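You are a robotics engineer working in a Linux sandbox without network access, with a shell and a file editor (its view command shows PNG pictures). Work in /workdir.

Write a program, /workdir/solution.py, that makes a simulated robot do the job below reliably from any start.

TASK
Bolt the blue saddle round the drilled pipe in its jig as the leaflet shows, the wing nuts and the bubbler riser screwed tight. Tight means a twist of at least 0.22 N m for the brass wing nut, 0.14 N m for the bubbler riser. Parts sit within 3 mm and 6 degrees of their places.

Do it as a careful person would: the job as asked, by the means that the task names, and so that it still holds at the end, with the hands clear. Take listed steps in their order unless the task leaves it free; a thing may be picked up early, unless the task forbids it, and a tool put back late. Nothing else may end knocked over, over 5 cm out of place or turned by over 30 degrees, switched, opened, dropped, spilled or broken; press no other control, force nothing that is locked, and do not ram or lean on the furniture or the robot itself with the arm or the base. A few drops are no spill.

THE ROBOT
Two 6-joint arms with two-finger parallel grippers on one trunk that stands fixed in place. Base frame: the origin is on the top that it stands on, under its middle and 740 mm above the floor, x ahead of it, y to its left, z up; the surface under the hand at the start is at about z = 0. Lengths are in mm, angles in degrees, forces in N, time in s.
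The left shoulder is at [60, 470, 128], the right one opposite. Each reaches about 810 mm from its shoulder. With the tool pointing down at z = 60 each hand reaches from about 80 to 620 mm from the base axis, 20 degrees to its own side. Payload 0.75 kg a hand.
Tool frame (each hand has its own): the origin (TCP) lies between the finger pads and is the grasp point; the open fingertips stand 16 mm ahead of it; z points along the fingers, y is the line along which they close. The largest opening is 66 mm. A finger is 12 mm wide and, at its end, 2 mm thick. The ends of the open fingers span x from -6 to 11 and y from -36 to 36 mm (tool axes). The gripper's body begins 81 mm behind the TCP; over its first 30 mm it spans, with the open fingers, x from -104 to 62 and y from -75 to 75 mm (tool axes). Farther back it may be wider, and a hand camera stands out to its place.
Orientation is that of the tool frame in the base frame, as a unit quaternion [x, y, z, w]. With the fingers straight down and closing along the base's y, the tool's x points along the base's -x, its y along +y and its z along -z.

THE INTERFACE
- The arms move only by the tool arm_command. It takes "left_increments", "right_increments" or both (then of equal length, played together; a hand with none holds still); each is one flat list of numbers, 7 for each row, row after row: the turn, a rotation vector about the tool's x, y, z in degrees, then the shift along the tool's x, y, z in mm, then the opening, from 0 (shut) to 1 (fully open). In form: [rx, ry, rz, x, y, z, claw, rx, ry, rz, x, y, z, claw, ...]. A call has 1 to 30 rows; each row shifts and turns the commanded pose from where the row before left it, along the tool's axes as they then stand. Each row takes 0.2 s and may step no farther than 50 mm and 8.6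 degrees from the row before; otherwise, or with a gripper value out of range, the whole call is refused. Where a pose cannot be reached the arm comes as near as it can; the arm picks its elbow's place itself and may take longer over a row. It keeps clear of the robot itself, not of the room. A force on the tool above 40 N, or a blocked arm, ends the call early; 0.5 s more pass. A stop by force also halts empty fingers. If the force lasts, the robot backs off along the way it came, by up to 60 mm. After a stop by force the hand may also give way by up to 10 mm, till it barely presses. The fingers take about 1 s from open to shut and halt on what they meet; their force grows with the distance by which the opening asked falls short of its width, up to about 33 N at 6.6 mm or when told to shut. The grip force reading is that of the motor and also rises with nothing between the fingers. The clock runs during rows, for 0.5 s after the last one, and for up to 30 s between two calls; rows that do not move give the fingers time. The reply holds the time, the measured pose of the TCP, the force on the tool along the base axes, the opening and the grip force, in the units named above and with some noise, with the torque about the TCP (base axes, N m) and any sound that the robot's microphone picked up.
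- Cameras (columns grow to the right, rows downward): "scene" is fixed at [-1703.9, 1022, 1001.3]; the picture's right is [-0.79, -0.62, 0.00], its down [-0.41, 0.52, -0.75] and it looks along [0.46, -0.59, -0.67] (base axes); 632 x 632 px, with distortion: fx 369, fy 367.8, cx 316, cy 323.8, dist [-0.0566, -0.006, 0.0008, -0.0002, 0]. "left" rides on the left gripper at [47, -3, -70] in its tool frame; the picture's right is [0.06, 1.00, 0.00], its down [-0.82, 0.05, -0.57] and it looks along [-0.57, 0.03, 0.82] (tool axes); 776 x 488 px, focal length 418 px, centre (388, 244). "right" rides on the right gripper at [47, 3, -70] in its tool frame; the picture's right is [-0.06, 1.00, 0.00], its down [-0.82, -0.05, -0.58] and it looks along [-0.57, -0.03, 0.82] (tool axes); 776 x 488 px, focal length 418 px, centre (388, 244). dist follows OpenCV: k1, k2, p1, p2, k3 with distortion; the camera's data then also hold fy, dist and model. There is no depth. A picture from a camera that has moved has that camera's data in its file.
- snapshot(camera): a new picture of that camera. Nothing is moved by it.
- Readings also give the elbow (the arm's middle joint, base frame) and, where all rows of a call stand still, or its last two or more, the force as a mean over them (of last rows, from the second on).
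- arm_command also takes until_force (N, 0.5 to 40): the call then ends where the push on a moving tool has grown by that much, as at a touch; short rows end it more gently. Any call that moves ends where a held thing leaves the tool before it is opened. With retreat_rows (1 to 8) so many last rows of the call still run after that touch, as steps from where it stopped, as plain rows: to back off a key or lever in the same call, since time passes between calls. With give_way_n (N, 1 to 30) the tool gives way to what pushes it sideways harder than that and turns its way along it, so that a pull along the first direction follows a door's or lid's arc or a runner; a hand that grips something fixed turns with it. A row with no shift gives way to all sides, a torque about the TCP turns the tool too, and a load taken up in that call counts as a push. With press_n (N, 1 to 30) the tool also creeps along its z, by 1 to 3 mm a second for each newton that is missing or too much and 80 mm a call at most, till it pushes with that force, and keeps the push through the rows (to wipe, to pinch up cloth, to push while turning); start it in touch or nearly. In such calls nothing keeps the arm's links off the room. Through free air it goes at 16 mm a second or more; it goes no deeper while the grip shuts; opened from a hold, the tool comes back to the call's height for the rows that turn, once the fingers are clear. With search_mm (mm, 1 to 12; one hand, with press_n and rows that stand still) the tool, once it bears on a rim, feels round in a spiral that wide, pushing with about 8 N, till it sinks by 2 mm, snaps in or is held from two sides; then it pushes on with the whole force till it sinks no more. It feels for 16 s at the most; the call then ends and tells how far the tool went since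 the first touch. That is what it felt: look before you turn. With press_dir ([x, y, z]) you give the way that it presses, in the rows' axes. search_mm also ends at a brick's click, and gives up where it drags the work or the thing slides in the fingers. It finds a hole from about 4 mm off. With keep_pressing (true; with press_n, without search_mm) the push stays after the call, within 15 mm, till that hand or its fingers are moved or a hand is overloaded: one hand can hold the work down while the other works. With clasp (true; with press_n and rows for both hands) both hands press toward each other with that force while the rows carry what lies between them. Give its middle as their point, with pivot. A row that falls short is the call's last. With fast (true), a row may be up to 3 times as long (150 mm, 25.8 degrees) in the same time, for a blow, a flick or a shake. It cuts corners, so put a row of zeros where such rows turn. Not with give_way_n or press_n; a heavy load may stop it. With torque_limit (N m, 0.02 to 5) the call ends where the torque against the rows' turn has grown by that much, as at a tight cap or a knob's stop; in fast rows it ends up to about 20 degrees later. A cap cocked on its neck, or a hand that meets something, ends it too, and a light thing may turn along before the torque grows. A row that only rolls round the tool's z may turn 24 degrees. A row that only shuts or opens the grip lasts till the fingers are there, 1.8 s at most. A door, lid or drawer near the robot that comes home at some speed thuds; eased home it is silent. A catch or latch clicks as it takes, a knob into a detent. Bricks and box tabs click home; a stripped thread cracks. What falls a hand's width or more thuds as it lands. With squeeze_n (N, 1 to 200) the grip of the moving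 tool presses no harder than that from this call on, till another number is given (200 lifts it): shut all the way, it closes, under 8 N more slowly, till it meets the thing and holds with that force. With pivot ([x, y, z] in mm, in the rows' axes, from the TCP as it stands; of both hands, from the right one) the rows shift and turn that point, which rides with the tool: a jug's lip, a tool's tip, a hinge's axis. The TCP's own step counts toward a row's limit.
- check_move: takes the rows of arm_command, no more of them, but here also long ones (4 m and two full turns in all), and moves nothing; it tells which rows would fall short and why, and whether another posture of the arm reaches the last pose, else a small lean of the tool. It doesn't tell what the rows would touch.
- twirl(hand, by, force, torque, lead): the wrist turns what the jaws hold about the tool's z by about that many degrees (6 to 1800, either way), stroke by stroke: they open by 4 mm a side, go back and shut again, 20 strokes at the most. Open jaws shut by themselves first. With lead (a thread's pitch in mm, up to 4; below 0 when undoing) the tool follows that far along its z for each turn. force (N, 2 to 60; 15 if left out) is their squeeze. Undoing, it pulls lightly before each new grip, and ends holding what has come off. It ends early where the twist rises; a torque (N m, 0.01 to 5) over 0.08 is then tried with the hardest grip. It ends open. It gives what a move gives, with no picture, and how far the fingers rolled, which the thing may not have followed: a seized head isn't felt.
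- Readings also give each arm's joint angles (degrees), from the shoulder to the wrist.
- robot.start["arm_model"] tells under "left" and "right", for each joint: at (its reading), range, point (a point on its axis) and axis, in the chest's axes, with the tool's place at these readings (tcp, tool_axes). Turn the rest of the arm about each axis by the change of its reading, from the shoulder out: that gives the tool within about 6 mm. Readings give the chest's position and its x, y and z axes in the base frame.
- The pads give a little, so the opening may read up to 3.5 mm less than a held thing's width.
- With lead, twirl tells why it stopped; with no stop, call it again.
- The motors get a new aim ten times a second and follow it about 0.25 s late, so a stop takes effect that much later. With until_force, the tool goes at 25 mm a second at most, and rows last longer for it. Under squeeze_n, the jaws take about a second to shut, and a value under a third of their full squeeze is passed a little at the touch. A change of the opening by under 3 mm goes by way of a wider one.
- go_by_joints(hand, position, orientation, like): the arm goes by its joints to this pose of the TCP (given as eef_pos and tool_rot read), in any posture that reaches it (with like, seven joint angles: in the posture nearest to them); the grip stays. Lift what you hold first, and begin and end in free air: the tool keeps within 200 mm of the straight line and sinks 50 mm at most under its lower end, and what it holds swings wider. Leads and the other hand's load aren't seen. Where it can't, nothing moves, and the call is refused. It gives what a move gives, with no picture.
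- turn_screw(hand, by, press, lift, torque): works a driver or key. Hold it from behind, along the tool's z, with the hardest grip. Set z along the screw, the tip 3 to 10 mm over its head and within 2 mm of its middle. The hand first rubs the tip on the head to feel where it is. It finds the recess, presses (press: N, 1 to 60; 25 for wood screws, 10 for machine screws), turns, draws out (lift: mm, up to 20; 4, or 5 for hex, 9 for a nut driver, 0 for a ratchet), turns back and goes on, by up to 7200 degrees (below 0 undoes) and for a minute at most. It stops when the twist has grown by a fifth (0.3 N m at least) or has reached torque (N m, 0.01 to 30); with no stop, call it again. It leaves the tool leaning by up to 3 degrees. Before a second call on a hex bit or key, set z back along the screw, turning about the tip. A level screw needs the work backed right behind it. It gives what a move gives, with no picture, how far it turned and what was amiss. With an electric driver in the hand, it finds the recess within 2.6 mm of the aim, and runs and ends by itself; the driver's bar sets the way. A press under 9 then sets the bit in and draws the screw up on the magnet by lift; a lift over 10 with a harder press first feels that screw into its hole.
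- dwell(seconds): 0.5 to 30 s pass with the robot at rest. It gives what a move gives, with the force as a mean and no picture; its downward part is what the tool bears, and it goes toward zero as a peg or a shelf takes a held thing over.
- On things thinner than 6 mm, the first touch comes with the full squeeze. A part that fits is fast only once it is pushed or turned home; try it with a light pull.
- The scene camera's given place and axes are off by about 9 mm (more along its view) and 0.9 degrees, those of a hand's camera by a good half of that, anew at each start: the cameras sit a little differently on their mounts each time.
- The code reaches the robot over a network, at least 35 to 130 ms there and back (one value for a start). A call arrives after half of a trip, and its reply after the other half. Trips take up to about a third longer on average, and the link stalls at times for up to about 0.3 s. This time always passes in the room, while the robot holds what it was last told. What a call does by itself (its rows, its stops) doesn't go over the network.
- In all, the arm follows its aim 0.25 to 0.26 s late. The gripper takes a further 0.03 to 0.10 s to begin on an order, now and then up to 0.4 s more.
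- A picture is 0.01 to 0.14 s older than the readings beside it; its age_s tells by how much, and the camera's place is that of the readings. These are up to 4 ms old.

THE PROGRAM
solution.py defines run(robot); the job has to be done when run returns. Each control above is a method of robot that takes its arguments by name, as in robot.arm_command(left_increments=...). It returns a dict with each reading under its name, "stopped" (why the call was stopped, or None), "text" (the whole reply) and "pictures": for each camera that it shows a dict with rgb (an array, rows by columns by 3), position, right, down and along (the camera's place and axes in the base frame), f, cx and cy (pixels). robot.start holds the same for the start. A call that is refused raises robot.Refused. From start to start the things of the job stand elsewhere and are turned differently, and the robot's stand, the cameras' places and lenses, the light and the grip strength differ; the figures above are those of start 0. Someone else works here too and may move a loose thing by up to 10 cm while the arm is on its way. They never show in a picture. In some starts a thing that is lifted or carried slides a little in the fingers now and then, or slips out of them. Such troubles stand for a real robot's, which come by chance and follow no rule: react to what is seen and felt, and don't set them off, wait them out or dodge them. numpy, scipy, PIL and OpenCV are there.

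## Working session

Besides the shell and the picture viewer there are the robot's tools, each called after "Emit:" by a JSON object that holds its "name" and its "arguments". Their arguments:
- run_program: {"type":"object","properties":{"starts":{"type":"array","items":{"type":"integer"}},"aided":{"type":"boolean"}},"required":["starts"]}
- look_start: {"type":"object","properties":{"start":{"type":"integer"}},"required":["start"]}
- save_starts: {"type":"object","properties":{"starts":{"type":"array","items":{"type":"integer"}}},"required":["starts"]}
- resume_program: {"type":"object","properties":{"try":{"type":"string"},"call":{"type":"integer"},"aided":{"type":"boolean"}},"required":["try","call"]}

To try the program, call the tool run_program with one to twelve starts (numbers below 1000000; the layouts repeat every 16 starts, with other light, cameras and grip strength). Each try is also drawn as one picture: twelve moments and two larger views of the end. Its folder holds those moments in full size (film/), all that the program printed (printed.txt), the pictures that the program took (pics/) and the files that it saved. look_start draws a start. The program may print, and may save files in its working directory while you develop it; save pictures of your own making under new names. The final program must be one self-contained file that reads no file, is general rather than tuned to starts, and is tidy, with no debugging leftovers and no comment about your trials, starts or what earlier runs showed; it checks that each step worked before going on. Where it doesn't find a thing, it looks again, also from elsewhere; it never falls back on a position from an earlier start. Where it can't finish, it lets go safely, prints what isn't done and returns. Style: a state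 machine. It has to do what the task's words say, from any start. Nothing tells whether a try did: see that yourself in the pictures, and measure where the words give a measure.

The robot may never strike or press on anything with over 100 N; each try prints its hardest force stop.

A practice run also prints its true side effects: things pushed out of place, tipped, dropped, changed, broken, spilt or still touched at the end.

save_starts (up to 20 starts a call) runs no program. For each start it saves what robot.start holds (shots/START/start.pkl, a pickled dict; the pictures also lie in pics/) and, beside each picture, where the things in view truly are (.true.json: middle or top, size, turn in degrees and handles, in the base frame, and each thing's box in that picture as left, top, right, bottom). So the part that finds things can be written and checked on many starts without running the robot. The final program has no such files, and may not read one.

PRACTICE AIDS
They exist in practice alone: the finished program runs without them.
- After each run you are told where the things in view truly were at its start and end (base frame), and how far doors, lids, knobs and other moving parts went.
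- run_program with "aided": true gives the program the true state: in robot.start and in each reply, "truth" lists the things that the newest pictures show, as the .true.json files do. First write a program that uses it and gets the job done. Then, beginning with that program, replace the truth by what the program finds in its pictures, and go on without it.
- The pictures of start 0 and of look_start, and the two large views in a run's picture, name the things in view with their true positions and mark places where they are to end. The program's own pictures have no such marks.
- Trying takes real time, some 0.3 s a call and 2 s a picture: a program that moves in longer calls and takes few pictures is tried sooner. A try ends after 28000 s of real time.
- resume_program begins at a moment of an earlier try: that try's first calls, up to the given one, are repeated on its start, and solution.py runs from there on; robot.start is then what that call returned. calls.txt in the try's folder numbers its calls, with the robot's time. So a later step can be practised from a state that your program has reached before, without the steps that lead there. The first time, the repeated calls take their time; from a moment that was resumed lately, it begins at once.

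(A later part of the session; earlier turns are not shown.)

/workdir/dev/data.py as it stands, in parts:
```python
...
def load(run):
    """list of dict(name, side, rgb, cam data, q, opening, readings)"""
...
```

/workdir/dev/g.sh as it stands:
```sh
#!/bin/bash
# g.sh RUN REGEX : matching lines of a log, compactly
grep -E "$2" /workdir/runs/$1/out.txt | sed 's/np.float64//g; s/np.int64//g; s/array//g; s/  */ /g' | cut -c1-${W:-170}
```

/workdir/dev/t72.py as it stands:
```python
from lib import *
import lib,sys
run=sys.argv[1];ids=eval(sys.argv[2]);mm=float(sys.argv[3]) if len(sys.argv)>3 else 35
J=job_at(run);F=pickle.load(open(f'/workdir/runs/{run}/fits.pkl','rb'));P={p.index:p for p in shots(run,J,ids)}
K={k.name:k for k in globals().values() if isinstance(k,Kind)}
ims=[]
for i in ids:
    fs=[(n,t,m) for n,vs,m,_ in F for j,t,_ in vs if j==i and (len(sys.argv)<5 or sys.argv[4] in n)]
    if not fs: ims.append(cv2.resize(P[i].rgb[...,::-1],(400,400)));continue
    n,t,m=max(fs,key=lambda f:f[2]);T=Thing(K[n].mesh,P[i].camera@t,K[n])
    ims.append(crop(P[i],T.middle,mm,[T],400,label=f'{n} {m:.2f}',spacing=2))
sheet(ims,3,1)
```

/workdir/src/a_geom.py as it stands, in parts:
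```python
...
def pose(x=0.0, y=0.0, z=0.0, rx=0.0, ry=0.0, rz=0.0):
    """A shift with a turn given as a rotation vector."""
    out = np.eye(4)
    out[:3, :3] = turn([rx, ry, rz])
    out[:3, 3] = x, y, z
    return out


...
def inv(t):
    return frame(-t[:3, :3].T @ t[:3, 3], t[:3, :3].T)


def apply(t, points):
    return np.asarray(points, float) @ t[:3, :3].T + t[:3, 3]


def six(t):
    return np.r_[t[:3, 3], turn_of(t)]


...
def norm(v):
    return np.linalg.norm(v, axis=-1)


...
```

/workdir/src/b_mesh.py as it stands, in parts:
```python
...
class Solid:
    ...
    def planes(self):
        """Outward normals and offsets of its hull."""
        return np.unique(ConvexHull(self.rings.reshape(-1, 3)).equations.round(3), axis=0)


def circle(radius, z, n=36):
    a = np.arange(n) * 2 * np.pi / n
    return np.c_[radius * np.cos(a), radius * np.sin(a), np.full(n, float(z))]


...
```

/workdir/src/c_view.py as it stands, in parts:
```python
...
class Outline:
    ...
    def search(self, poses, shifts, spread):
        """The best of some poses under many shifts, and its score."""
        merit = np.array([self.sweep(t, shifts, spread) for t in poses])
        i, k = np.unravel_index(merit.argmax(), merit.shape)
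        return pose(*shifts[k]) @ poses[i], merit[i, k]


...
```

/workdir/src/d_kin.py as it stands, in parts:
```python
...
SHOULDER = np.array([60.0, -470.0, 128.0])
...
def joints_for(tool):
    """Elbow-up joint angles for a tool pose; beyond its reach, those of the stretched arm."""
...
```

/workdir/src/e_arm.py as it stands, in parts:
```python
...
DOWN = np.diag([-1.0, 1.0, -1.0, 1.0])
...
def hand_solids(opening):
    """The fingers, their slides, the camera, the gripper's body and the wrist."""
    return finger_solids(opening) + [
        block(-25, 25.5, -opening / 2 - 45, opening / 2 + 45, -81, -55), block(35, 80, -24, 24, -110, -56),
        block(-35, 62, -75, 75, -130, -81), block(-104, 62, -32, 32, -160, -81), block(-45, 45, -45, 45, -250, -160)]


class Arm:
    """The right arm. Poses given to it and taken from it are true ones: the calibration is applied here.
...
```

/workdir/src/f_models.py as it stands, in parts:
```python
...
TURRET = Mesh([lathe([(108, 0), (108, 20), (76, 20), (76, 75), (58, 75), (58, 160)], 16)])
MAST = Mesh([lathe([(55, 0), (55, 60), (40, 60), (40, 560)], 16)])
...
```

View /workdir/v/a.png

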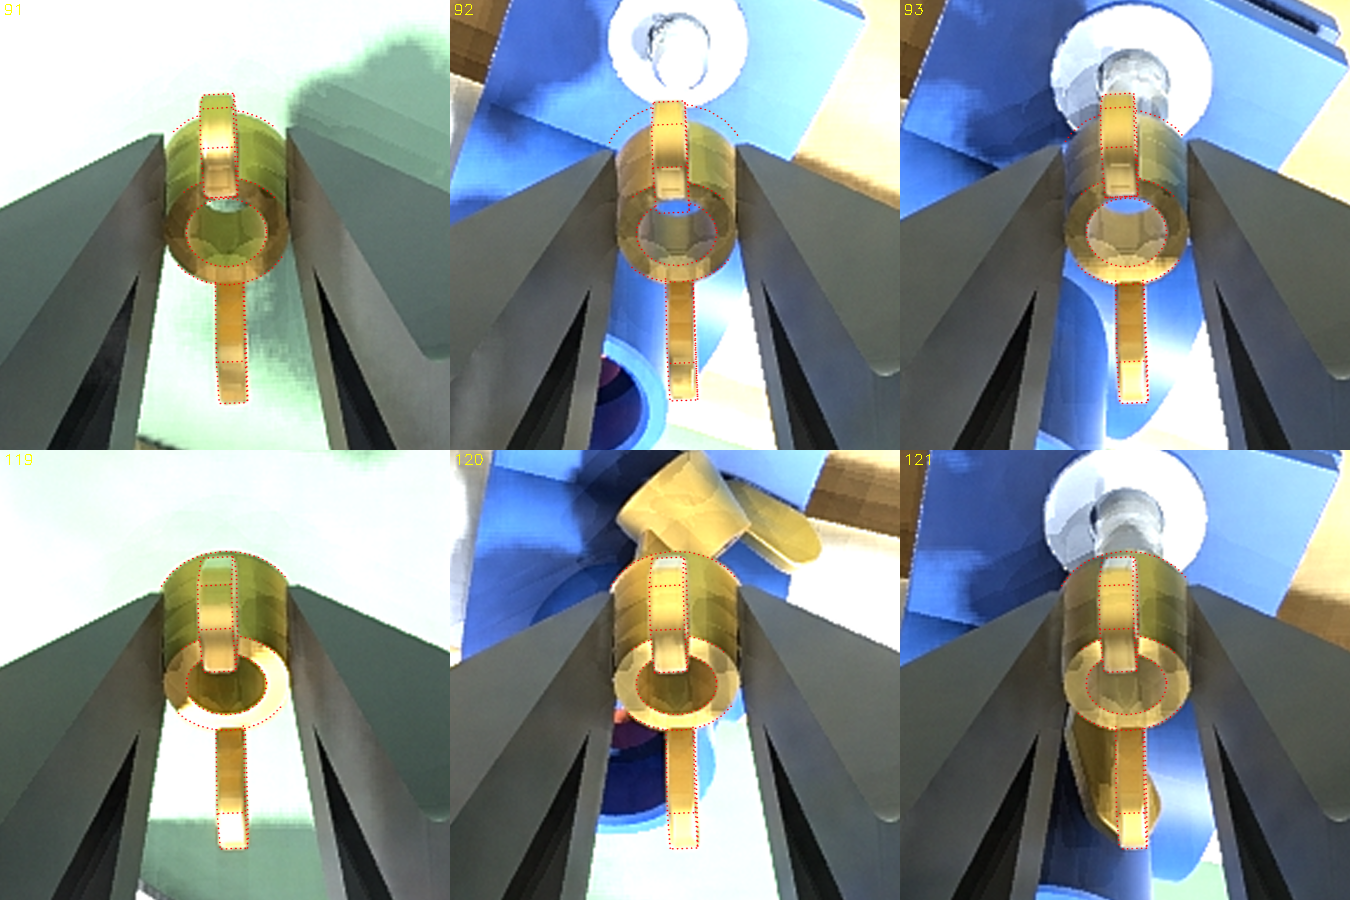

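```bash
cd /workdir/dev; W=170 ./g.sh 026_start53 . | awk '/choose grommet/{f=1} f' | head -95
```

```text
== choose grommet @ call 210 shot 50
>> fetch grommet 269.1
 grip grommet 2.4 (([ 0. , 0. , 17.5]), ([ 2.5, 0. , 11.5]), ((270), (24), (0), (0)))
 pick 16 True 0.15 0.15 [-0.02 0.31 0.26 0.3 -0.05 0.52]
TROUBLE the grommet is not where it was
>> recover grommet 277.1
>> choose grommet 279.5
== choose grommet @ call 215 shot 51
>> fetch grommet 279.5
>> find grommet 279.5
 hint grommet [ 447.89 101.71 18.22 -130.35 -64.16 61.32] 129 0.54 0.84
 found grommet [(([432.39, 104.75, 2.78, -26.17, 50.07, -52.25]), 54, (0.62))]
 hint grommet [ 76.6 -600.04 15.42 59.86 127.85 -88.2 ] 115 0.56 0.45
 found grommet [(([432.39, 104.75, 2.78, -26.17, 50.07, -52.25]), 54, (0.62))]
 hint grommet [422.97 183.04 14.1 48.11 135.31 -97.26] 112 0.38 0.34
 found grommet [(([432.39, 104.75, 2.78, -26.17, 50.07, -52.25]), 54, (0.62))]
 hint grommet [ 353.41 182.6 14.43 -115.65 -67.17 80.83] 114 0.32 0.33
 found grommet [(([432.39, 104.75, 2.78, -26.17, 50.07, -52.25]), 54, (0.62))]
>> fetch grommet 390.1
 grip grommet inf None
 grip grommet 24.7 (([ 0. , 0. , 17.5]), ([ 2.5, 0. , 11.5]), ((-94.05018282137885), (78.0), (0.0), (0.0)))
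 pick 16 True 0.73 0.76 [ 0.4 -0.37 0.79 -0.68 -0.7 -0.39]
 pick 2 True 0.71 0.74 [ 0.08 0.38 -0.13 0.44 -0.31 -0.32]
 settled [ 0.62 -0.5 0. 0.21 -0.21 -0.1 ]
 shut 12.6 29.4 [-0.25 0.09 0.71 0.12 -0.09 -0.22]
 load 0.66 12.6 [-0.1 -0.4 0.58 -0.06 1.65 1.24]
>> set_down grommet 412.5
 rest [ 326.13 -510.95 5.62 -51.39 -45.36 83.68] 61.75364784279864
 load 0.61 12.5 [-0.1 0.16 0.26 -0.09 1.08 -0.59]
>> choose grommet 427.4
== choose grommet @ call 310 shot 83
>> fetch grommet 427.4
>> find grommet 427.4
 hint grommet [ 329.59 -510.8 2.49 -53.41 -31.11 108.57] 52 0.75 0.81
 found grommet [(([ 329.41, -510.95, 2.72, -59.04, -26.71, 118.42]), 53, (0.77))]
>> fetch grommet 449.1
 grip grommet 2.9 (([ 0. , 0. , 17.5]), ([ 2.5, 0. , 11.5]), ((-130.37524394949156), (24.0), (0.0), (0.0)))
 pick 16 True 0.67 0.69 [ 0.21 0.18 -0.23 0.09 0.78 0.26]
 pick 2 True 0.59 0.5 [ 1.04 0.08 -0.99 0.39 -0.35 0.26]
 settled [ 0.09 -0.15 0.27 -0.11 0.31 0.07]
 shut 20.4 29.1 [1.74 0.75 0.23 0.12 0.29 0.6 ]
 slid? 0.46 0.64 [-0.56 -0. -2.06 -0.07 -2.04 -0.11]
 load 0.64 20.4 [-0.56 -0. -2.06 -0.07 -2.04 -0.11]
>> fit grommet 462.9
 load 0.58 20.4 [ 0.14 0.06 0.06 -0.07 0.57 -0.37]
 seated pipe 0.95 0.95 [ 0.09 -0.54 0.14 -0.06 -0.72 -0.05] [ 1.07 -1.14 47.45 -0. 0.11 90.07] []
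 load 0.61 20.4 [-0.01 0.02 -0.14 -0.08 -0.26 0.05]
 gate 8.5 (0, 0) [-0. -0.] jig 0.8060107610087552 [-0.03 0.47 10.48 0.13 0.04 -0.72]
 at [-0.1 0.29 4.12 -0.3 0.48 -0.55] [-1.5, -2.8, -0.3]
 load 0.61 20.4 [ 0.02 0.01 -0.02 -0.05 0.06 0.08]
 gate 2.5 (0, 0) [-0. -0.] jig 0.7898087346191247 [ 0.14 -0.2 3.75 0.06 -0.01 0.33]
 at [-0.54 -0.01 0.76 -0.2 0.38 0.24] [-0.3, -0.5, 1.9]
 load 0.6 20.4 [ 0.01 0.01 -0.01 -0.04 -0.02 -0.04]
>> check grommet 502.0
 seated grommet 0.12 0.12 [ 1.47 3.1 0.18 4.98 -1.29 0. ] [ 2.53 1.99 55.98 3.9 5.25 -134.58] []
 seated grommet 0.19 0.19 [ 2.23 3.15 -9.27 -0.3 -5.55 -0.14] [ 3.28 2.05 46.53 6.41 -3.02 -134.71] []
TROUBLE the grommet is not in its place
>> recover grommet 510.1
>> choose grommet 514.2
== choose grommet @ call 381 shot 99
>> review grommet 514.2
>> check pipe 514.2
 seated pipe 0.86 0.86 [-0.14 2.2 -0.07 -0.22 -1.04 0.04] [ 0.91 1.06 47.38 -0.98 -0.55 90.1 ] []
 seated bolt 0.69 0.69 [ 0.2 -0.18 0. -0.13 -0.13 -0.22] [40.1 -0.35 35.05 -0.07 0.36 -1.3 ] []
 seated bolt 0.74 0.75 [ 0.13 -0.12 -0.01 0.05 0.08 0.26] [-39.8 -0.32 34.91 0.32 0.45 -4.23] []
>> choose pipe 514.2
== choose grommet @ call 382 shot 100
>> fetch grommet 514.2
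>> find grommet 514.2
 hint grommet [ 77.2 -614.06 4.47 -44.49 16.88 47.65] 46 0.6 0.49
 found grommet []
 hint grommet [348.59 181.19 14.41 27.05 128.31 -76.5 ] 114 0.34 0.43
 found grommet []
 hint grommet [405.2 172.44 14. -41.38 107.01 -40.56] 111 0.35 0.37
 found grommet []
TROUBLE no grommet is to be seen
>> recover grommet 606.6
>> choose grommet 610.4
== choose grommet @ call 449 shot 125
>> fetch grommet 610.4
>> find grommet 610.4
 hint grommet [ 77.18 -615.04 3.63 -43.9 10.84 41.16] 44 0.56 0.49
 found grommet []
 hint grommet [351.46 181.59 14.76 37.15 130.21 -80.33] 115 0.33 0.42
 found grommet []
 hint grommet [421.67 182.3 14.5 58.72 127.12 -88.67] 114 0.34 0.34
 found grommet []
 hint grommet [ 352.51 186.8 14.8 -116.55 -66.02 79.15] 115 0.33 0.32
 found grommet []
TROUBLE no grommet is to be seen
>> recover grommet 699.8
>> choose grommet 704.1
== choose grommet @ call 516 shot 150
>> fetch grommet 704.1
>> find grommet 704.1
```

```bash
cd /workdir/dev; python3 t72.py 026_start53 '[50,76,77,78,89,90,91,92,93,94,95,96]' 26 grommet;  W=170 ./g.sh 026_start53 'found grommet' | head -3
```

```text
 found grommet [(([ 74.59, -595.09, 7.69, 0. , 0. , -0.5 ]), (0.45))]
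 found grommet [(([432.39, 104.75, 2.78, -26.17, 50.07, -52.25]), 54, (0.62))]
 found grommet [(([432.39, 104.75, 2.78, -26.17, 50.07, -52.25]), 54, (0.62))]
```

View /workdir/v/a.png

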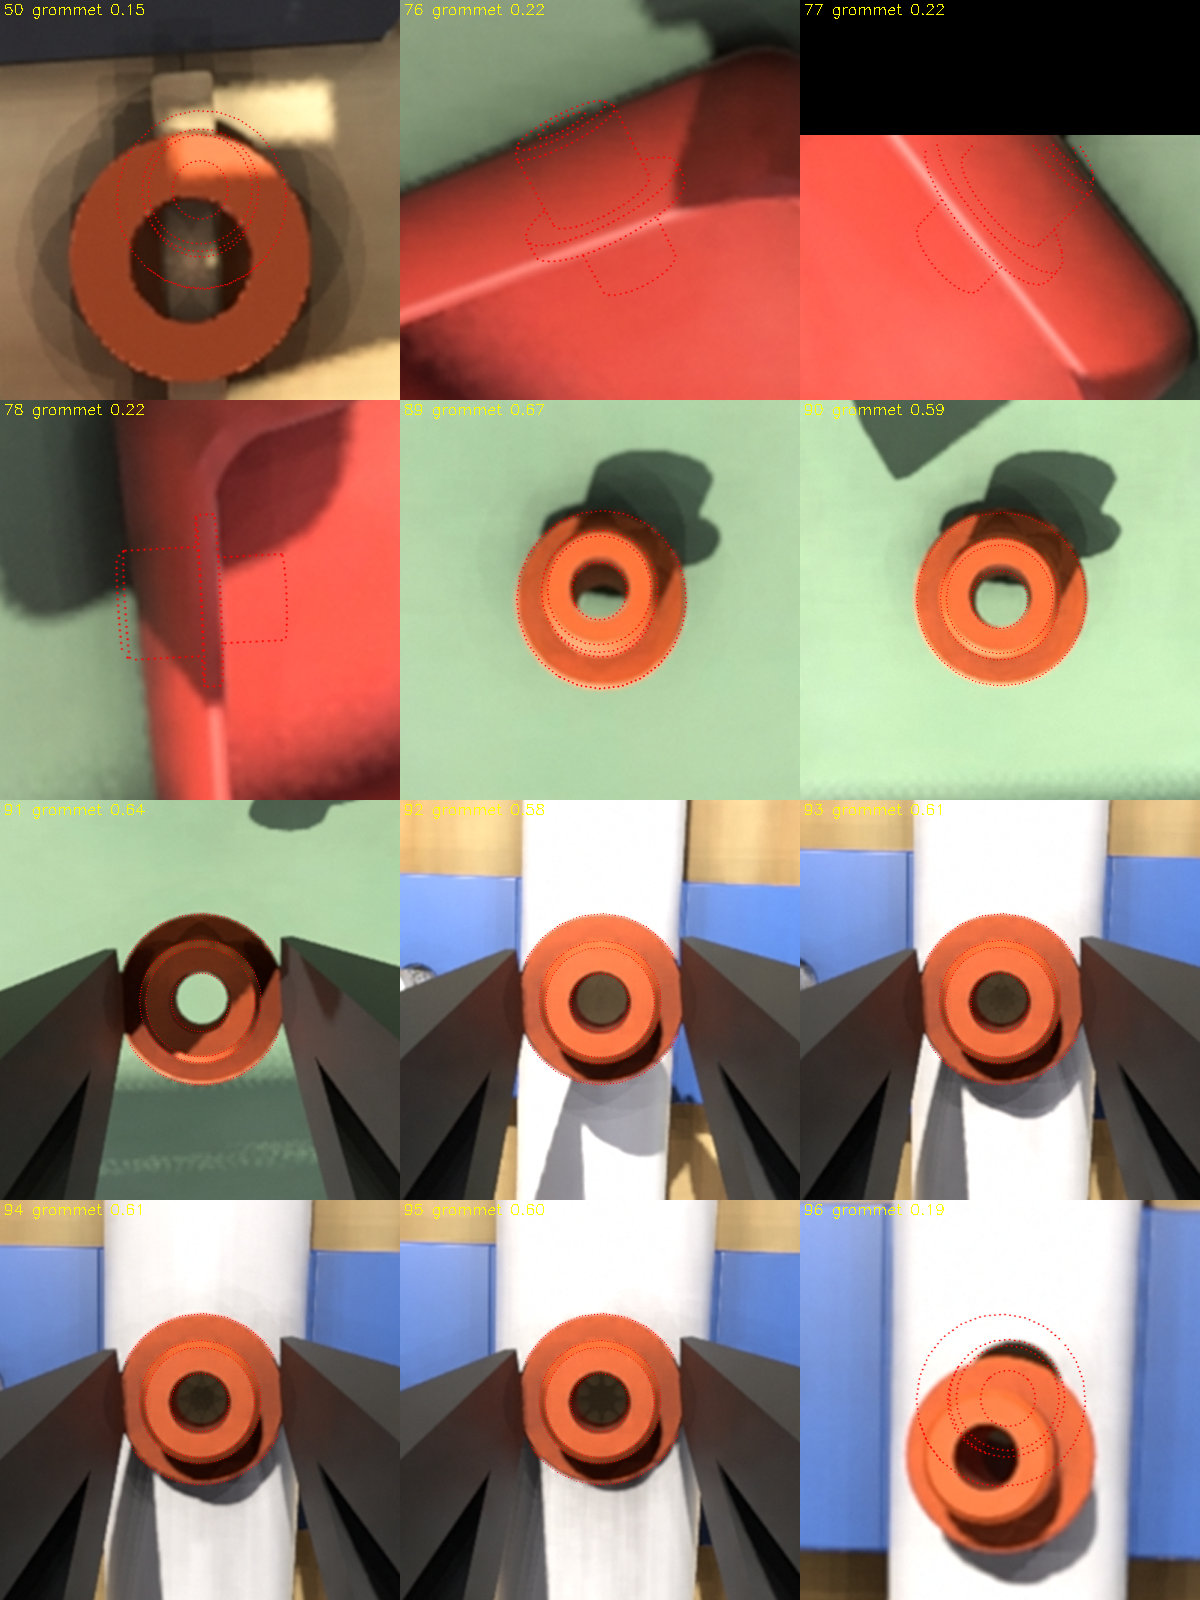

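```bash
cd /workdir/dev; W=170 ./g.sh 026_start20 . | awk '/choose wing nut/{f++} f>=2' | head -24; python3 - <<'EOF'
import pickle
L=pickle.load(open('/workdir/runs/026_start20/log.pkl','rb'))
n=0
for i,(name,k,r) in enumerate(L):
    if 'body' in r.get('text',''):
        print(i,name,r['text'][:900],r['stopped']);n+=1
        if n>1: break
EOF
W=170 ./g.sh 026_start18 . | awk '/choose lower/{f++} f>=1' | head -40; cat build.py; cat dev_log.py 2>/dev/null | head -5; ls
```

```text
>> choose wing nut 484.8
== choose wing nut @ call 358 shot 85
>> fetch wing nut 484.8
 grip wing nut 4.1 (([0., 0., 6.]), ([ 2.5, 0. , 13. ]), ((180), (24), (0), (0)))
 pick 16 True 0.86 0.89 [ 0.22 -0.41 0.03 -0.02 0.14 0.06]
 ! 362 None ["right hand out of reach, approached as far as the arm can: row 2 (row 2: the arm would meet the robot's body; short by 6.0 mm and 0.0 degrees)", "right join
TROUBLE the arm was stopped
>> recover wing nut 493.5
>> choose wing nut 496.8
== choose wing nut @ call 365 shot 86
>> fetch wing nut 496.8
 grip wing nut 4.1 (([0., 0., 6.]), ([ 2.5, 0. , 13. ]), ((180), (24), (0), (0)))
 pick 16 True 0.85 0.88 [ 0.08 -0.12 -0.05 0.05 0.01 -0.08]
 ! 369 None ["right hand out of reach, approached as far as the arm can: row 2 (row 2: the arm would meet the robot's body; short by 6.0 mm and 0.0 degrees)", "right join
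TROUBLE the arm was stopped
>> recover wing nut 500.8
>> choose wing nut 504.1
== choose wing nut @ call 372 shot 87
>> fetch wing nut 504.1
 grip wing nut 4.1 (([0., 0., 6.]), ([ 2.5, 0. , 13. ]), ((180), (24), (0), (0)))
 pick 16 True 0.87 0.9 [-0.37 -0.13 -0.26 -0.01 -0.19 -0.05]
 ! 376 None ["right hand out of reach, approached as far as the arm can: row 2 (row 2: the arm would meet the robot's body; short by 7.0 mm and 0.0 degrees)", "right join
TROUBLE the arm was stopped
>> recover wing nut 508.1
362 arm_command time_s: 493.5
left_eef_pos: [396.1, 470.0, 274.2]
left_tool_rot: [0.002, 1.0, 0.001, -0.01]
left_wrist_force: [-0.1, 1.0, -0.9]
left_wrist_torque: [-0.04, 0.04, 0.01]
left_opening: 66.0
left_finger_force: 0.1
left_joint angles: [0.0, -3.0, 0.0, 84.8, -0.1, 99.5, -0.2]
left_elbow: [102.1, 470.2, 431.4]
right_eef_pos: [209.4, -485.6, 45.9]
right_tool_rot: [0.362, 0.91, 0.095, -0.178]
right_wrist_force: [0.0, -0.2, 1.7]
right_wrist_torque: [-0.01, 0.03, -0.03]
right_opening: 44.9
right_finger_force: 0.1
right_joint angles: [-20.8, -12.3, 0.0, 145.3, 12.0, 68.1, 16.0]
right_elbow: [56.2, -467.5, 431.2]
right hand out of reach, approached as far as the arm can: row 2 (row 2: the arm would meet the robot's body; short by 6.0 mm and 0.0 degrees)
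right joints allow a turn about the tool's z of: [10.0, -100.0]
chest position: [0.1, -0.3, 128.1]
chest axes: [[1.0, 0.0, 0.0], [0.0, 1.0, 0.0], [0.0, None
369 arm_command time_s: 500.8
left_eef_pos: [396.1, 470.0, 274.2]
left_tool_rot: [0.002, 1.0, 0.001, -0.01]
left_wrist_force: [-0.2, 0.5, -0.3]
left_wrist_torque: [0.01, -0.03, 0.04]
left_opening: 66.0
left_finger_force: 0.1
left_joint angles: [0.0, -3.0, 0.0, 84.8, -0.1, 99.5, -0.2]
left_elbow: [102.1, 470.2, 431.4]
right_eef_pos: [208.9, -485.4, 47.1]
right_tool_rot: [0.361, 0.91, 0.097, -0.182]
right_wrist_force: [0.1, -0.4, 1.2]
right_wrist_torque: [-0.04, 0.03, -0.03]
right_opening: 44.7
right_finger_force: 0.0
right_joint angles: [-20.9, -12.0, 0.0, 144.9, 12.0, 68.7, 15.9]
right_elbow: [55.9, -466.7, 433.5]
right hand out of reach, approached as far as the arm can: row 2 (row 2: the arm would meet the robot's body; short by 6.0 mm and 0.0 degrees)
right joints allow a turn about the tool's z of: [10.0, -100.0]
chest position: [0.1, -0.3, 128.1]
chest axes: [[1.0, 0.0, 0.0], [0.0, 1.0, 0.0], [0.0, None
== choose lower saddle half @ call 128 shot 35
>> fetch lower saddle half 183.3
 grip lower saddle half 3.4 (([0. , 0. , 3.5]), ([ 2.5, 0. , 14. ]), ((-90), (-12), (0), (0)))
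 pick 16 True 0.01 0.05 [ 1.09 1.01 -0.91 -1.14 1.11 -1.33]
TROUBLE the lower saddle half is not where it was
>> recover lower saddle half 189.1
>> choose lower saddle half 191.8
== choose lower saddle half @ call 133 shot 36
>> fetch lower saddle half 191.8
>> find lower saddle half 191.8
 hint lower saddle half [ 90.27 117.71 -0.34 0.15 -0.02 134.33] 0 0.84 0.9
TROUBLE there is no free way
>> recover lower saddle half 202.5
>> choose lower saddle half 206.8
== choose lower saddle half @ call 144 shot 39
>> fetch lower saddle half 206.8
>> find lower saddle half 206.8
 hint lower saddle half [ 90.95 118.75 -0.11 0.18 -0. 134.09] 0 0.74 0.93
 found lower saddle half [(([ 90.18, 117.48, 0.11, 0.14, 0.18, 134.38]), 0, (0.89))]
>> fetch lower saddle half 249.5
 grip lower saddle half 7.3 (([ 0., -21., 17.]), ([ 2.5, 0. , 10. ]), ((-90), (-12), (0), (0)))
TROUBLE there is no free way
>> recover lower saddle half 249.5
>> choose lower saddle half 253.1
== choose lower saddle half @ call 177 shot 53
>> fetch lower saddle half 253.1
 grip lower saddle half 7.3 (([ 0., -21., 17.]), ([ 2.5, 0. , 10. ]), ((-90), (-12), (0), (0)))
TROUBLE there is no free way
>> recover lower saddle half 253.1
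>> choose lower saddle half 254.2
== choose lower saddle half @ call 178 shot 53
>> fetch lower saddle half 254.2
 grip lower saddle half 7.3 (([ 0., -21., 17.]), ([ 2.5, 0. , 10. ]), ((-90), (-12), (0), (0)))
TROUBLE there is no free way
>> recover lower saddle half 254.2
>> choose lower saddle half 255.4
== choose lower saddle half @ call 179 shot 53
>> fetch lower saddle half 255.4
 grip lower saddle half 7.3 (([ 0., -21., 17.]), ([ 2.5, 0. , 10. ]), ((-90), (-12), (0), (0)))
TROUBLE there is no free way
import glob,sys,pickle,base64,zlib
"""build.py final | dev [files] [run@call]"""
parts=[open(f).read().strip('\n') for f in sorted(glob.glob('/workdir/src/*.py'))]
s='\n\n\n'.join(parts)+'\n'
if sys.argv[1]=='final': s=''.join(l for l in s.splitlines(True) if not l.rstrip().endswith('#dbg'))
else:
    for f in sys.argv[2:]:
        if '@' in f:
            run,call=f.split('@');st=pickle.load(open(f'/workdir/runs/{run}/states.pkl','rb'))[int(call)]
            s+=f"\nCALL0={call}\nSTATE={base64.b64encode(zlib.compress(st[1])).decode()!r}\n";print('state',st[0])
        else: s+='\n\n'+open(f).read()
    s+=open('/workdir/dev/wrap.py').read()
compile(s,'solution.py','exec')
open('/workdir/solution.py','w').write(s)
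ba.pkl
ba.py
ba2.py
base0.py
build.py
cal0.py
cal8.pkl
cal_start1.pkl
common.py
cov.py
d1.py
d2.py
d3.py
d4.py
d5.py
d6.py
data.py
e1.py
e2.py
ed.py
f1.py
g.sh
j1.py
kin0.py
lay.py
lib.py
mock.py
o.sh
r1.py
r2.py
reg.py
s1.py
s2.py
s3.py
s4.py
s5.py
shapes.py
sheet.py
t1.py
t10.py
t11.py
t12.py
t13.py
t14.py
t2.py
t20.py
t21.py
t22.py
t23.py
t3.py
t30.py
t31.py
t4.py
t40.py
t41.py
t5.py
t50.py
t51.py
t52.py
t53.py
t6.py
t60.py
t61.py
t62.py
t63.py
t64.py
t65.py
t66.py
t67.py
t68.py
t69.py
t7.py
t70.py
t71.py
t72.py
t73.py
t74.py
t75.py
t76.py
t77.py
t78.py
t79.py
t8.py
t80.py
t81.py
t82.py
t83.py
t84.py
t85.py
t86.py
t87.py
t88.py
t9.py
wrap.py
x1.py
x10.py
x11.py
x12.py
x2.py
x3.py
x4.py
x5.py
x6.py
x7.py
x8.py
x8a.py
x9.py
```

```bash
cd /workdir/dev; cat wrap.py; cat > p1.py <<'EOF'
def body(robot):
    import pickle
    arm = Arm(robot); rng = np.random.default_rng(1); out = []
    def check(tools, claw=0.6):
        rows, at = [], arm.command
        for t in tools:
            s = six(inv(at) @ t); rows += [float(v) for v in (*s[3:], *s[:3], claw)]; at = t
        try: r = robot.check_move(right_increments=rows)
        except robot.Refused as e: r = {'text': 'REFUSED ' + str(e)}
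        out.append((tools, claw, {k: v for k, v in r.items() if k != 'pictures'}))
    for i in range(700):
        if i % 7 < 5: az, rad = rng.uniform(-70, 100), rng.uniform(100, 220)
        else: az, rad = rng.uniform(75, 105), rng.uniform(330, 640)
        t = pose(*SHOULDER[:2], rz=az) @ pose(rad, 0, 0, rng.uniform(-25, 25), rng.uniform(-35, 35)) @ pose(rz=rng.uniform(-170, 170)) @ DOWN
        check([pose(z=z) @ t for z in (160, 120, 90, 70, 50, 40, 30, 20, 10)], [0.3, 0.6, 1.0][i % 3])
    pickle.dump(out, open('probe.pkl', 'wb'))
EOF
python3 build.py dev p1.py 2>&1 | tail -1; cd ..; python3 dev/build.py dev dev/p1.py
```

```text
# ======== dev wrapper
import pickle, contextlib, traceback, io, base64, zlib, sys, time as _time
np.set_printoptions(suppress=True, linewidth=200, precision=2)
class Log:
    def __init__(s,r): s.r=r; s.start=r.start; s.log=[('start',{},s.strip(r.start))]; s.Refused=r.Refused; s.n=0; s.shots=0; s.fits=[]; s.states={}; s.last_truth=r.start.get('truth') or []
    def strip(s,d): return {k:({c:{a:b for a,b in p.items() if a!='rgb'} for c,p in v.items()} if k=='pictures' else v) for k,v in d.items()}
    def __getattr__(s,n):
        if n.startswith('__'): raise AttributeError(n)
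        def f(**kw):
            s.n+=1
            d=getattr(s.r,n)(**kw); s.log.append((n,kw,s.strip(d))); s.shots+=n=='snapshot'
            if d.get('truth'): s.last_truth=d['truth']
            if d.get('stopped') or 'out of reach' in d['text'] or d.get('sound') or d.get('sounds'): print('   !',s.n,d.get('stopped'),[l for l in d['text'].split('\n') if not l.startswith(('left_','right_','chest','time'))])
            return d
        return f
_look=Arm.look
def _look2(s):
    p=_look(s);p.index=LOG.shots-1;return p
Arm.look=_look2
_refine=refine
def refine(pictures,thing,*a,**k):
    r=_refine(pictures,thing,*a,**k)
    LOG.fits.append((thing.kind.name,[(getattr(p,'index',-1),p.view@r.pose,p.view@thing.pose) for p in pictures],r.merit,r.pose));return r
def _shared():
    out={k:v for k,v in globals().items() if isinstance(v,(Mesh,Kind))}
    return {**out,'LOG':LOG}
class _P(pickle.Pickler):
    def persistent_id(s,o):
        if isinstance(o,(Mesh,Kind,Log)): return next((('g',k) for k,v in _shared().items() if v is o),None)
        if isinstance(o,type) and globals().get(o.__name__) is o and o.__module__==Arm.__module__: return ('g',o.__name__)
        if isinstance(o,Picture): return ('g','_nothing')
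_nothing=None
class _U(pickle.Unpickler):
    def persistent_load(s,k): return globals()[k[1]]
def checkpoint(name,obj):
    b=io.BytesIO();_P(b).dump(obj);LOG.states[CALL0+LOG.n]=(name,b.getvalue());print(f'== {name} @ call {CALL0+LOG.n} shot {LOG.shots}')
def restored():
    return _U(io.BytesIO(zlib.decompress(base64.b64decode(STATE)))).load()
def truth(name):
    return [(o['centre'],o['yaw'],o['tilt'],o['foot_top_z']) for o in LOG.last_truth if o['name'].endswith(name)]
CALL0=globals().get('CALL0',0);STATE=globals().get('STATE')
_body=globals().get('body') or run
def run(robot):
    robot=Log(robot);globals()['LOG']=robot;t0=_time.process_time()
    try:
        with open('out.txt','w') as f, contextlib.redirect_stdout(f):
            try: _body(robot)
            except Exception: traceback.print_exc(file=f); print('CRASH',traceback.format_exc()[-200:])
    finally:
        pickle.dump(robot.log,open('log.pkl','wb'));pickle.dump(robot.fits,open('fits.pkl','wb'));pickle.dump(robot.states,open('states.pkl','wb'))
    print(''.join(open('out.txt').readlines()[-2:])[-300:],'cpu',round(_time.process_time()-t0))
```

Emit:
{"name": "run_program", "arguments": {"starts": [20]}}

```text
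start 20: the program ran to its end; ended at 79 s after 700 calls; force stops 0; side effects: none; picture: runs/027_start20/film.png
truly, at the start (base frame, mm): lower saddle half middle [152.0, -136.0, 10.0], turned -28.0 degrees; drilled pipe middle [420.0, -174.0, 25.0], turned -91.0 degrees; saddle outlet middle [509.0, -514.0, 22.0], turned -5.0 degrees; bubbler riser middle [360.0, -493.0, 44.0], turned -151.0 degrees; valve leaflet middle [629.0, 460.0, 133.0], turned -90.0 degrees; torn diaphragm middle [440.0, 330.0, 16.0], turned -90.0 degrees; green valve bonnet middle [350.0, 650.0, 29.0], turned -90.0 degrees; test gauge middle [245.0, -600.0, 44.0], turned -90.0 degrees; tray middle [380.0, 225.0, 12.0], turned -90.0 degrees; new diaphragm middle [270.0, 245.0, 16.0], turned -90.0 degrees; pipe rest middle [419.0, -174.0, 11.0], turned -91.0 degrees; pump parts board middle [160.0, -600.0, 10.0], turned -90.0 degrees; saddle leaflet middle [607.0, -117.0, 133.0], turned -87.0 degrees; pump leaflet middle [459.0, -835.0, 133.0], turned -90.0 degrees; washer board middle [352.0, 119.0, 8.0], turned -87.0 degrees; orange barrel seal middle [75.0, -600.0, 18.0], turned -90.0 degrees
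truly, at the end (base frame, mm): lower saddle half middle [152.0, -136.0, 10.0], turned -28.0 degrees; drilled pipe middle [420.0, -174.0, 25.0], turned -91.0 degrees; saddle outlet middle [509.0, -514.0, 22.0], turned -5.0 degrees; bubbler riser middle [360.0, -493.0, 44.0], turned -151.0 degrees; valve leaflet middle [629.0, 460.0, 133.0], turned -90.0 degrees; torn diaphragm middle [440.0, 330.0, 16.0], turned -90.0 degrees; green valve bonnet middle [350.0, 650.0, 29.0], turned -90.0 degrees; test gauge middle [245.0, -600.0, 44.0], turned -90.0 degrees; tray middle [380.0, 225.0, 12.0], turned -90.0 degrees; new diaphragm middle [270.0, 245.0, 16.0], turned -90.0 degrees; pipe rest middle [419.0, -174.0, 11.0], turned -91.0 degrees; pump parts board middle [160.0, -600.0, 10.0], turned -90.0 degrees; saddle leaflet middle [607.0, -117.0, 133.0], turned -87.0 degrees; pump leaflet middle [459.0, -835.0, 133.0], turned -90.0 degrees; washer board middle [352.0, 119.0, 8.0], turned -87.0 degrees; orange barrel seal middle [75.0, -600.0, 18.0], turned -90.0 degrees
 cpu 2
```

```bash
cd /workdir/dev; python3 - <<'EOF'
import pickle,collections,re
P=pickle.load(open('/workdir/runs/027_start20/probe.pkl','rb'))
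print(P[0][2].keys())
seen=collections.Counter()
for t,c,r in P:
    k=re.sub(r'[-\d.]+','#',r['text'])[:160];seen[k]+=1
    if seen[k]==1 and len(seen)<12: print('---',r['text'][:600])
print(len(seen),[(k[:60],n) for k,n in seen.most_common(5)])
EOF
```

```text
dict_keys(['stopped', 'text', 'every row is in reach'])
--- every row is in reach
--- right hand would fall short: row 3, 4, 5, 6, 7, 8, 9 (row 3: the arm would meet the robot's body; short by 25.0 mm and 0.0 degrees; no clear posture reaches the last pose from here)
--- right hand would fall short: row 1, 2, 3, 4, 5, 6, 7, 8, 9 (row 1: joint 6 at its end (1 is at the shoulder); short by 48.0 mm and 23.0 degrees; another posture of the arm reaches the last pose)
--- right hand would fall short: row 1, 2, 3, 4, 5, 6, 7, 8, 9 (row 1: joint 6 at its end (1 is at the shoulder); short by 113.0 mm and 19.0 degrees; no clear posture reaches the last pose from here)
--- right hand would fall short: row 7, 8, 9 (row 7: the arm would meet the robot's body; short by 5.0 mm and 0.0 degrees; no clear posture reaches the last pose from here; it does with the tool turned by [-13.0, 7.0, -1.0] degrees about the base axes)
--- right hand would fall short: row 4, 5, 6, 7, 8, 9 (row 4: the arm would meet the robot's body; short by 20.0 mm and 0.0 degrees; no clear posture reaches the last pose from here)
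--- right hand would fall short: row 6, 7, 8, 9 (row 6: the arm would meet the robot's body; short by 11.0 mm and 0.0 degrees; no clear posture reaches the last pose from here; it does with the tool turned by [-15.0, 26.0, 0.0] degrees about the base axes)
--- right hand would fall short: row 1, 2, 3, 4, 5, 6, 7, 8, 9 (row 1: the arm can't take that pose from this posture; short by 18.0 mm and 3.0 degrees; no clear posture reaches the last pose from here)
--- right hand would fall short: row 1, 2, 3, 4, 5, 6, 7, 8, 9 (row 1: the arm would meet the robot's body; short by 68.0 mm and 11.0 degrees; no clear posture reaches the last pose from here)
--- right hand would fall short: row 5, 6, 7, 8, 9 (row 5: the arm would meet the robot's body; short by 17.0 mm and 0.0 degrees; no clear posture reaches the last pose from here; it does with the tool turned by [-12.0, 7.0, -6.0] degrees about the base axes)
--- right hand would fall short: row 2, 3, 4, 5, 6, 7, 8, 9 (row 2: joint 6 at its end (1 is at the shoulder); short by 30.0 mm and 1.0 degrees; another posture of the arm reaches the last pose)
30 [('every row is in reach', 205), ('right hand would fall short: row #, #, #, #, #, #, # (row #:', 127), ('right hand would fall short: row #, #, #, #, #, #, #, #, # (', 80), ('right hand would fall short: row #, #, #, #, #, # (row #: th', 76), ('right hand would fall short: row #, #, #, #, #, #, #, #, # (', 38)]
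```

```bash
cd /workdir/dev; cat > t89.py <<'EOF'
from lib import *
import re
P=pickle.load(open('/workdir/runs/027_start20/probe.pkl','rb'))
D=[]
for tools,c,r in P:
    m=re.search(r'\(row (\d+): ([^;]*);',r['text']);n=int(m[1])-1 if m else len(tools)
    why=m[2] if m else ''
    D+=[(t,c,0) for t in tools[:n]]
    if 'body' in why and n>0: D.append((tools[n],c,1))
pickle.dump(D,open('/workdir/v/body.pkl','wb'))
def gaps(pts,t,c):
    p=apply(inv(t),pts);return [ (s.planes[:,:3]@p.T+s.planes[:,3:]).max(0).min() for s in hand_solids(round(c*66))]
for name,pts,sel in (('turret',apply(pose(*SHOULDER[:2]),TURRET.cloud),lambda t:norm(t[:2,3]-SHOULDER[:2])<250),('mast',MAST.cloud,lambda t:norm(t[:2,3]-SHOULDER[:2])>250)):
    d=[x for x in D if sel(x[0])];G=np.array([gaps(pts,t,c) for t,c,_ in d]);y=np.array([x[2] for x in d])
    g=G.min(1);print(name,len(d),y.sum())
    for lo in range(-20,80,5): k=(g>=lo)&(g<lo+5);print(lo,k.sum(),y[k].sum(),np.bincount(G[k&(y==1)].argmin(1),minlength=9))
    print('far',(g>=80).sum(),y[g>=80].sum())
    if name=='mast':
        for x,gg in zip(d,g):
            if x[2] and gg>25: print(x[0][:3,3],joints_for(x[0]),gg)
EOF
python3 t89.py
```

```text
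turret 2558 279
-20 32 20 [ 0  0  0  0  0  5 11  4  0]
-15 72 43 [ 0  0  0  0 12  6 19  6  0]
-10 66 23 [0 0 4 2 4 4 6 3 0]
-5 94 32 [ 0  0  4  0  3  6 15  4  0]
0 106 28 [ 3  1  5  1  1  3 10  4  0]
5 142 30 [2 3 4 3 0 5 9 4 0]
10 173 25 [ 4  0  2 10  0  1  7  1  0]
15 153 17 [1 1 5 5 1 0 3 1 0]
20 211 16 [4 0 3 6 0 0 3 0 0]
25 207 10 [4 1 0 2 0 0 3 0 0]
30 184 2 [0 1 0 1 0 0 0 0 0]
35 189 1 [0 0 0 1 0 0 0 0 0]
40 160 1 [1 0 0 0 0 0 0 0 0]
45 125 0 [0 0 0 0 0 0 0 0 0]
50 118 0 [0 0 0 0 0 0 0 0 0]
55 137 0 [0 0 0 0 0 0 0 0 0]
60 101 0 [0 0 0 0 0 0 0 0 0]
65 77 0 [0 0 0 0 0 0 0 0 0]
70 58 0 [0 0 0 0 0 0 0 0 0]
75 38 0 [0 0 0 0 0 0 0 0 0]
far 72 0
mast 574 25
-20 51 5 [0 0 0 0 0 1 3 1 0]
-15 14 1 [0 0 0 0 0 0 0 1 0]
-10 32 0 [0 0 0 0 0 0 0 0 0]
-5 21 0 [0 0 0 0 0 0 0 0 0]
0 52 2 [0 0 0 0 0 0 2 0 0]
5 44 1 [0 0 0 1 0 0 0 0 0]
10 40 0 [0 0 0 0 0 0 0 0 0]
15 29 0 [0 0 0 0 0 0 0 0 0]
20 29 0 [0 0 0 0 0 0 0 0 0]
25 34 0 [0 0 0 0 0 0 0 0 0]
30 9 0 [0 0 0 0 0 0 0 0 0]
35 38 0 [0 0 0 0 0 0 0 0 0]
40 7 0 [0 0 0 0 0 0 0 0 0]
45 18 0 [0 0 0 0 0 0 0 0 0]
50 14 0 [0 0 0 0 0 0 0 0 0]
55 4 0 [0 0 0 0 0 0 0 0 0]
60 1 0 [0 0 0 0 0 0 0 0 0]
65 21 0 [0 0 0 0 0 0 0 0 0]
70 0 0 [0 0 0 0 0 0 0 0 0]
75 7 0 [0 0 0 0 0 0 0 0 0]
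far 2 0
```

```bash
cd /workdir/dev; cat > t90.py <<'EOF'
from lib import *
from scipy.optimize import minimize
D=[x for x in pickle.load(open('/workdir/v/body.pkl','rb')) if norm(x[0][:2,3]-SHOULDER[:2])<250]
T=np.array([d[0] for d in D]);y=np.array([d[2] for d in D]);c=np.array([d[1] for d in D])
ss=np.array([10,-30,-70,-110,-150,-200])
pts=T[:,None,:3,3]+ss[None,:,None]*T[:,None,:3,2]-[*SHOULDER[:2],0]
r=norm(pts[...,:2]);az=np.degrees(np.arctan2(pts[:,0,1],pts[:,0,0]))
im=np.full((3*330,3*520,3),255,np.uint8)
def plot(k,x,z,t):
    ox,oy=(k%3)*520,(k//3)*330
    for a,b,yy in sorted(zip(x,z,y),key=lambda e:e[2]): cv2.circle(im,(int(ox+a*1.8),int(oy+320-b*1.0)),2,(0,0,255) if yy else (200,160,0),-1)
    cv2.putText(im,t,(ox+5,oy+20),0,.6,0,1)
    for g in (100,150,200): cv2.line(im,(int(ox+g*1.8),oy),(int(ox+g*1.8),oy+320),(150,150,150))
for k in range(4): plot(k,r[:,k],pts[:,k,2],f's={ss[k]} r,z')
for k in range(3): plot(4+k,pts[:,k,0]+60,pts[:,k,1]*.7+150,f'xy s={ss[k]}')
cv2.imwrite('/workdir/v/a.png',im)
EOF
python3 t90.py
```

```text
(no output)
```

View /workdir/v/a.png

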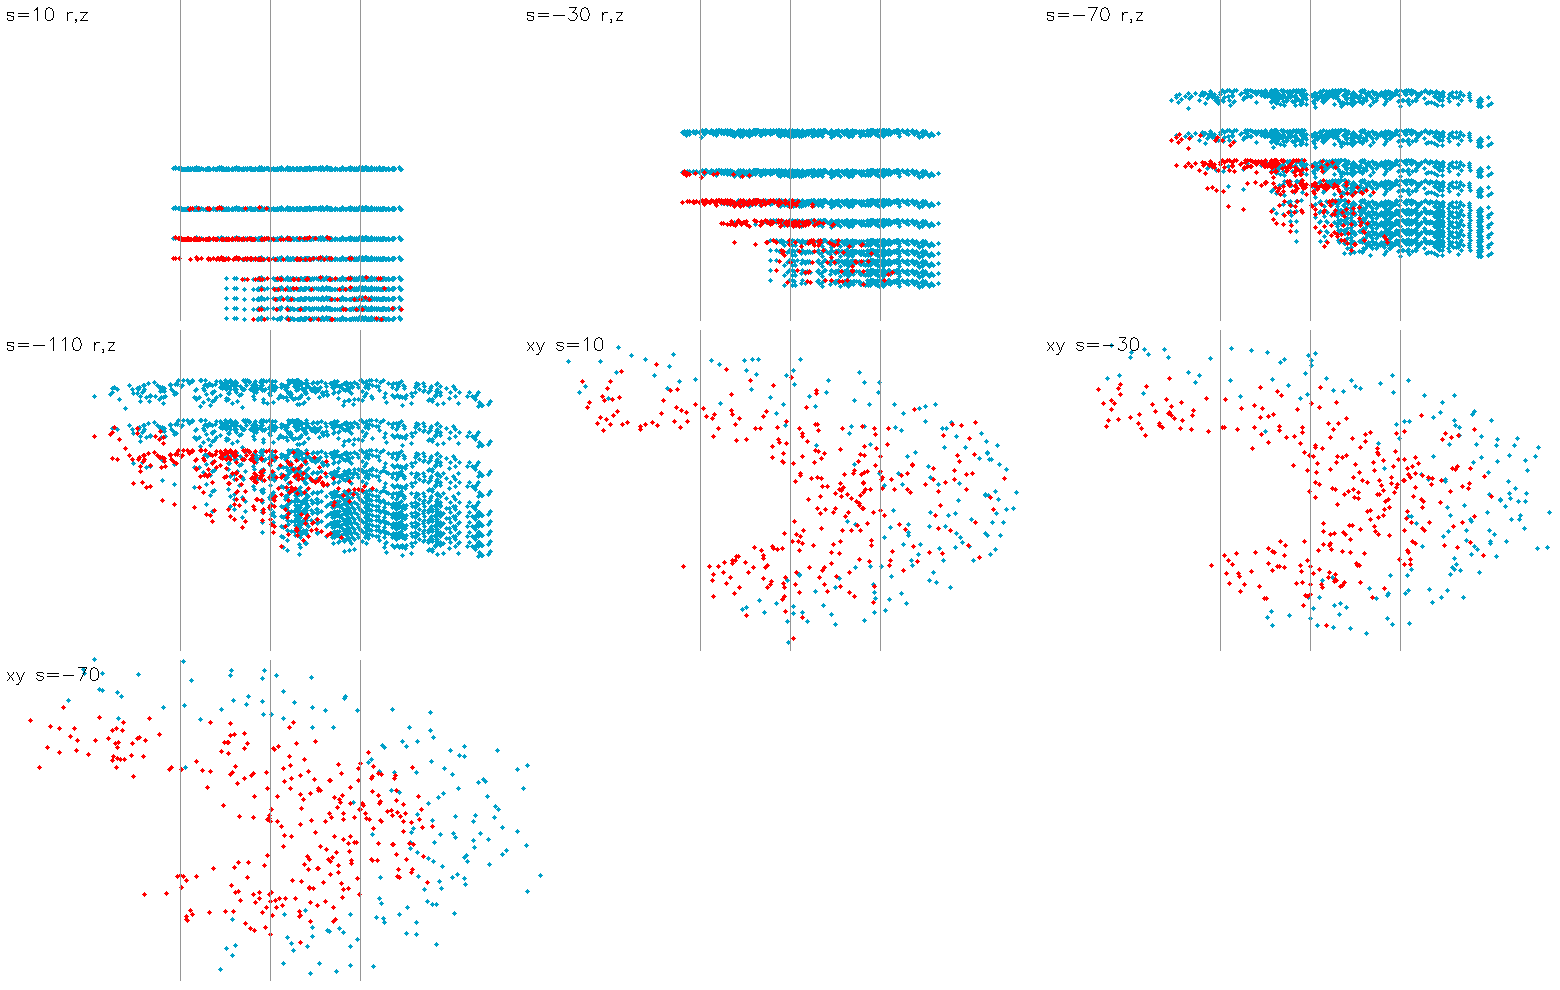

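```bash
cd /workdir/dev; cat > t91.py <<'EOF'
from lib import *
from scipy.optimize import minimize
D=[x for x in pickle.load(open('/workdir/v/body.pkl','rb')) if norm(x[0][:2,3]-SHOULDER[:2])<250]
T=np.array([d[0] for d in D]);y=np.array([d[2] for d in D]);c=np.array([d[1] for d in D])
def f(p,mode):
    # capsule ends in the tool frame: finger tips (by opening), knuckles, body
    cx,R,H,rr=p[:4];out=[]
    for (x,yy,ky,z,rad) in ((p[4],p[5],p[6],p[7],0),(p[8],p[9],p[10],p[11],p[12]),(p[13],p[14],0,p[15],p[16])):
        for s in (-1,1):
            loc=np.c_[np.full(len(c),x),s*(yy+ky*33*c),np.full(len(c),z)]
            w=np.einsum('nij,nj->ni',T[:,:3,:3],loc)+T[:,:3,3]-[60+cx,-470,0]
            if mode=='cyl': d=np.c_[norm(w[:,:2])-R+rr,w[:,2]-H+rr]
            else: d=np.c_[np.abs(w[:,:2])-R+rr,w[:,2]-H+rr]
            out.append(norm(np.maximum(d,0))+np.minimum(d.max(1),0)-rr-rad)
    return np.min(out,0)
for mode in ('cyl','box'):
    best=None
    for k in range(4):
        p0=np.array([0,130,80,20, 0,5,1,0, 0,30,1,-50,0, 0,60,-90,0.])+np.random.default_rng(k).normal(size=17)*(k>0)*np.r_[5,5,5,5,5,3,.1,5,5,5,.1,8,3,10,8,10,3]
        L=lambda p:np.logaddexp(0,np.where(y,1,-1)*f(p,mode)/2).sum()
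        r=minimize(L,p0,method='BFGS',options=dict(maxiter=150,eps=1e-2))
        if best is None or r.fun<best.fun: best=r
    g=f(best.x,mode);print(mode,round(best.fun),best.x.round(1),'errors',((g>0)&(y==1)).sum(),((g<0)&(y==0)).sum(),'worst',g[y==1].max().round(1),g[y==0].min().round(1))
EOF
python3 t91.py
```

```text
cyl 307 [ -2.1 124.7 107.2  21.5   3.3  32.2   0.2  -5.1  -3.3  28.5   0.3 -51.3  15.9  -4.5  24.7 -98.8  34.1] errors 52 52 worst 22.6 -8.8
box 398 [   1.6  129.1  143.3  104.1    0.8   32.3    0.   -15.2   -3.    27.6    0.2  -71.3   23.5  -26.6   34.  -140.4   33.9] errors 68 62 worst 20.8 -12.2
```

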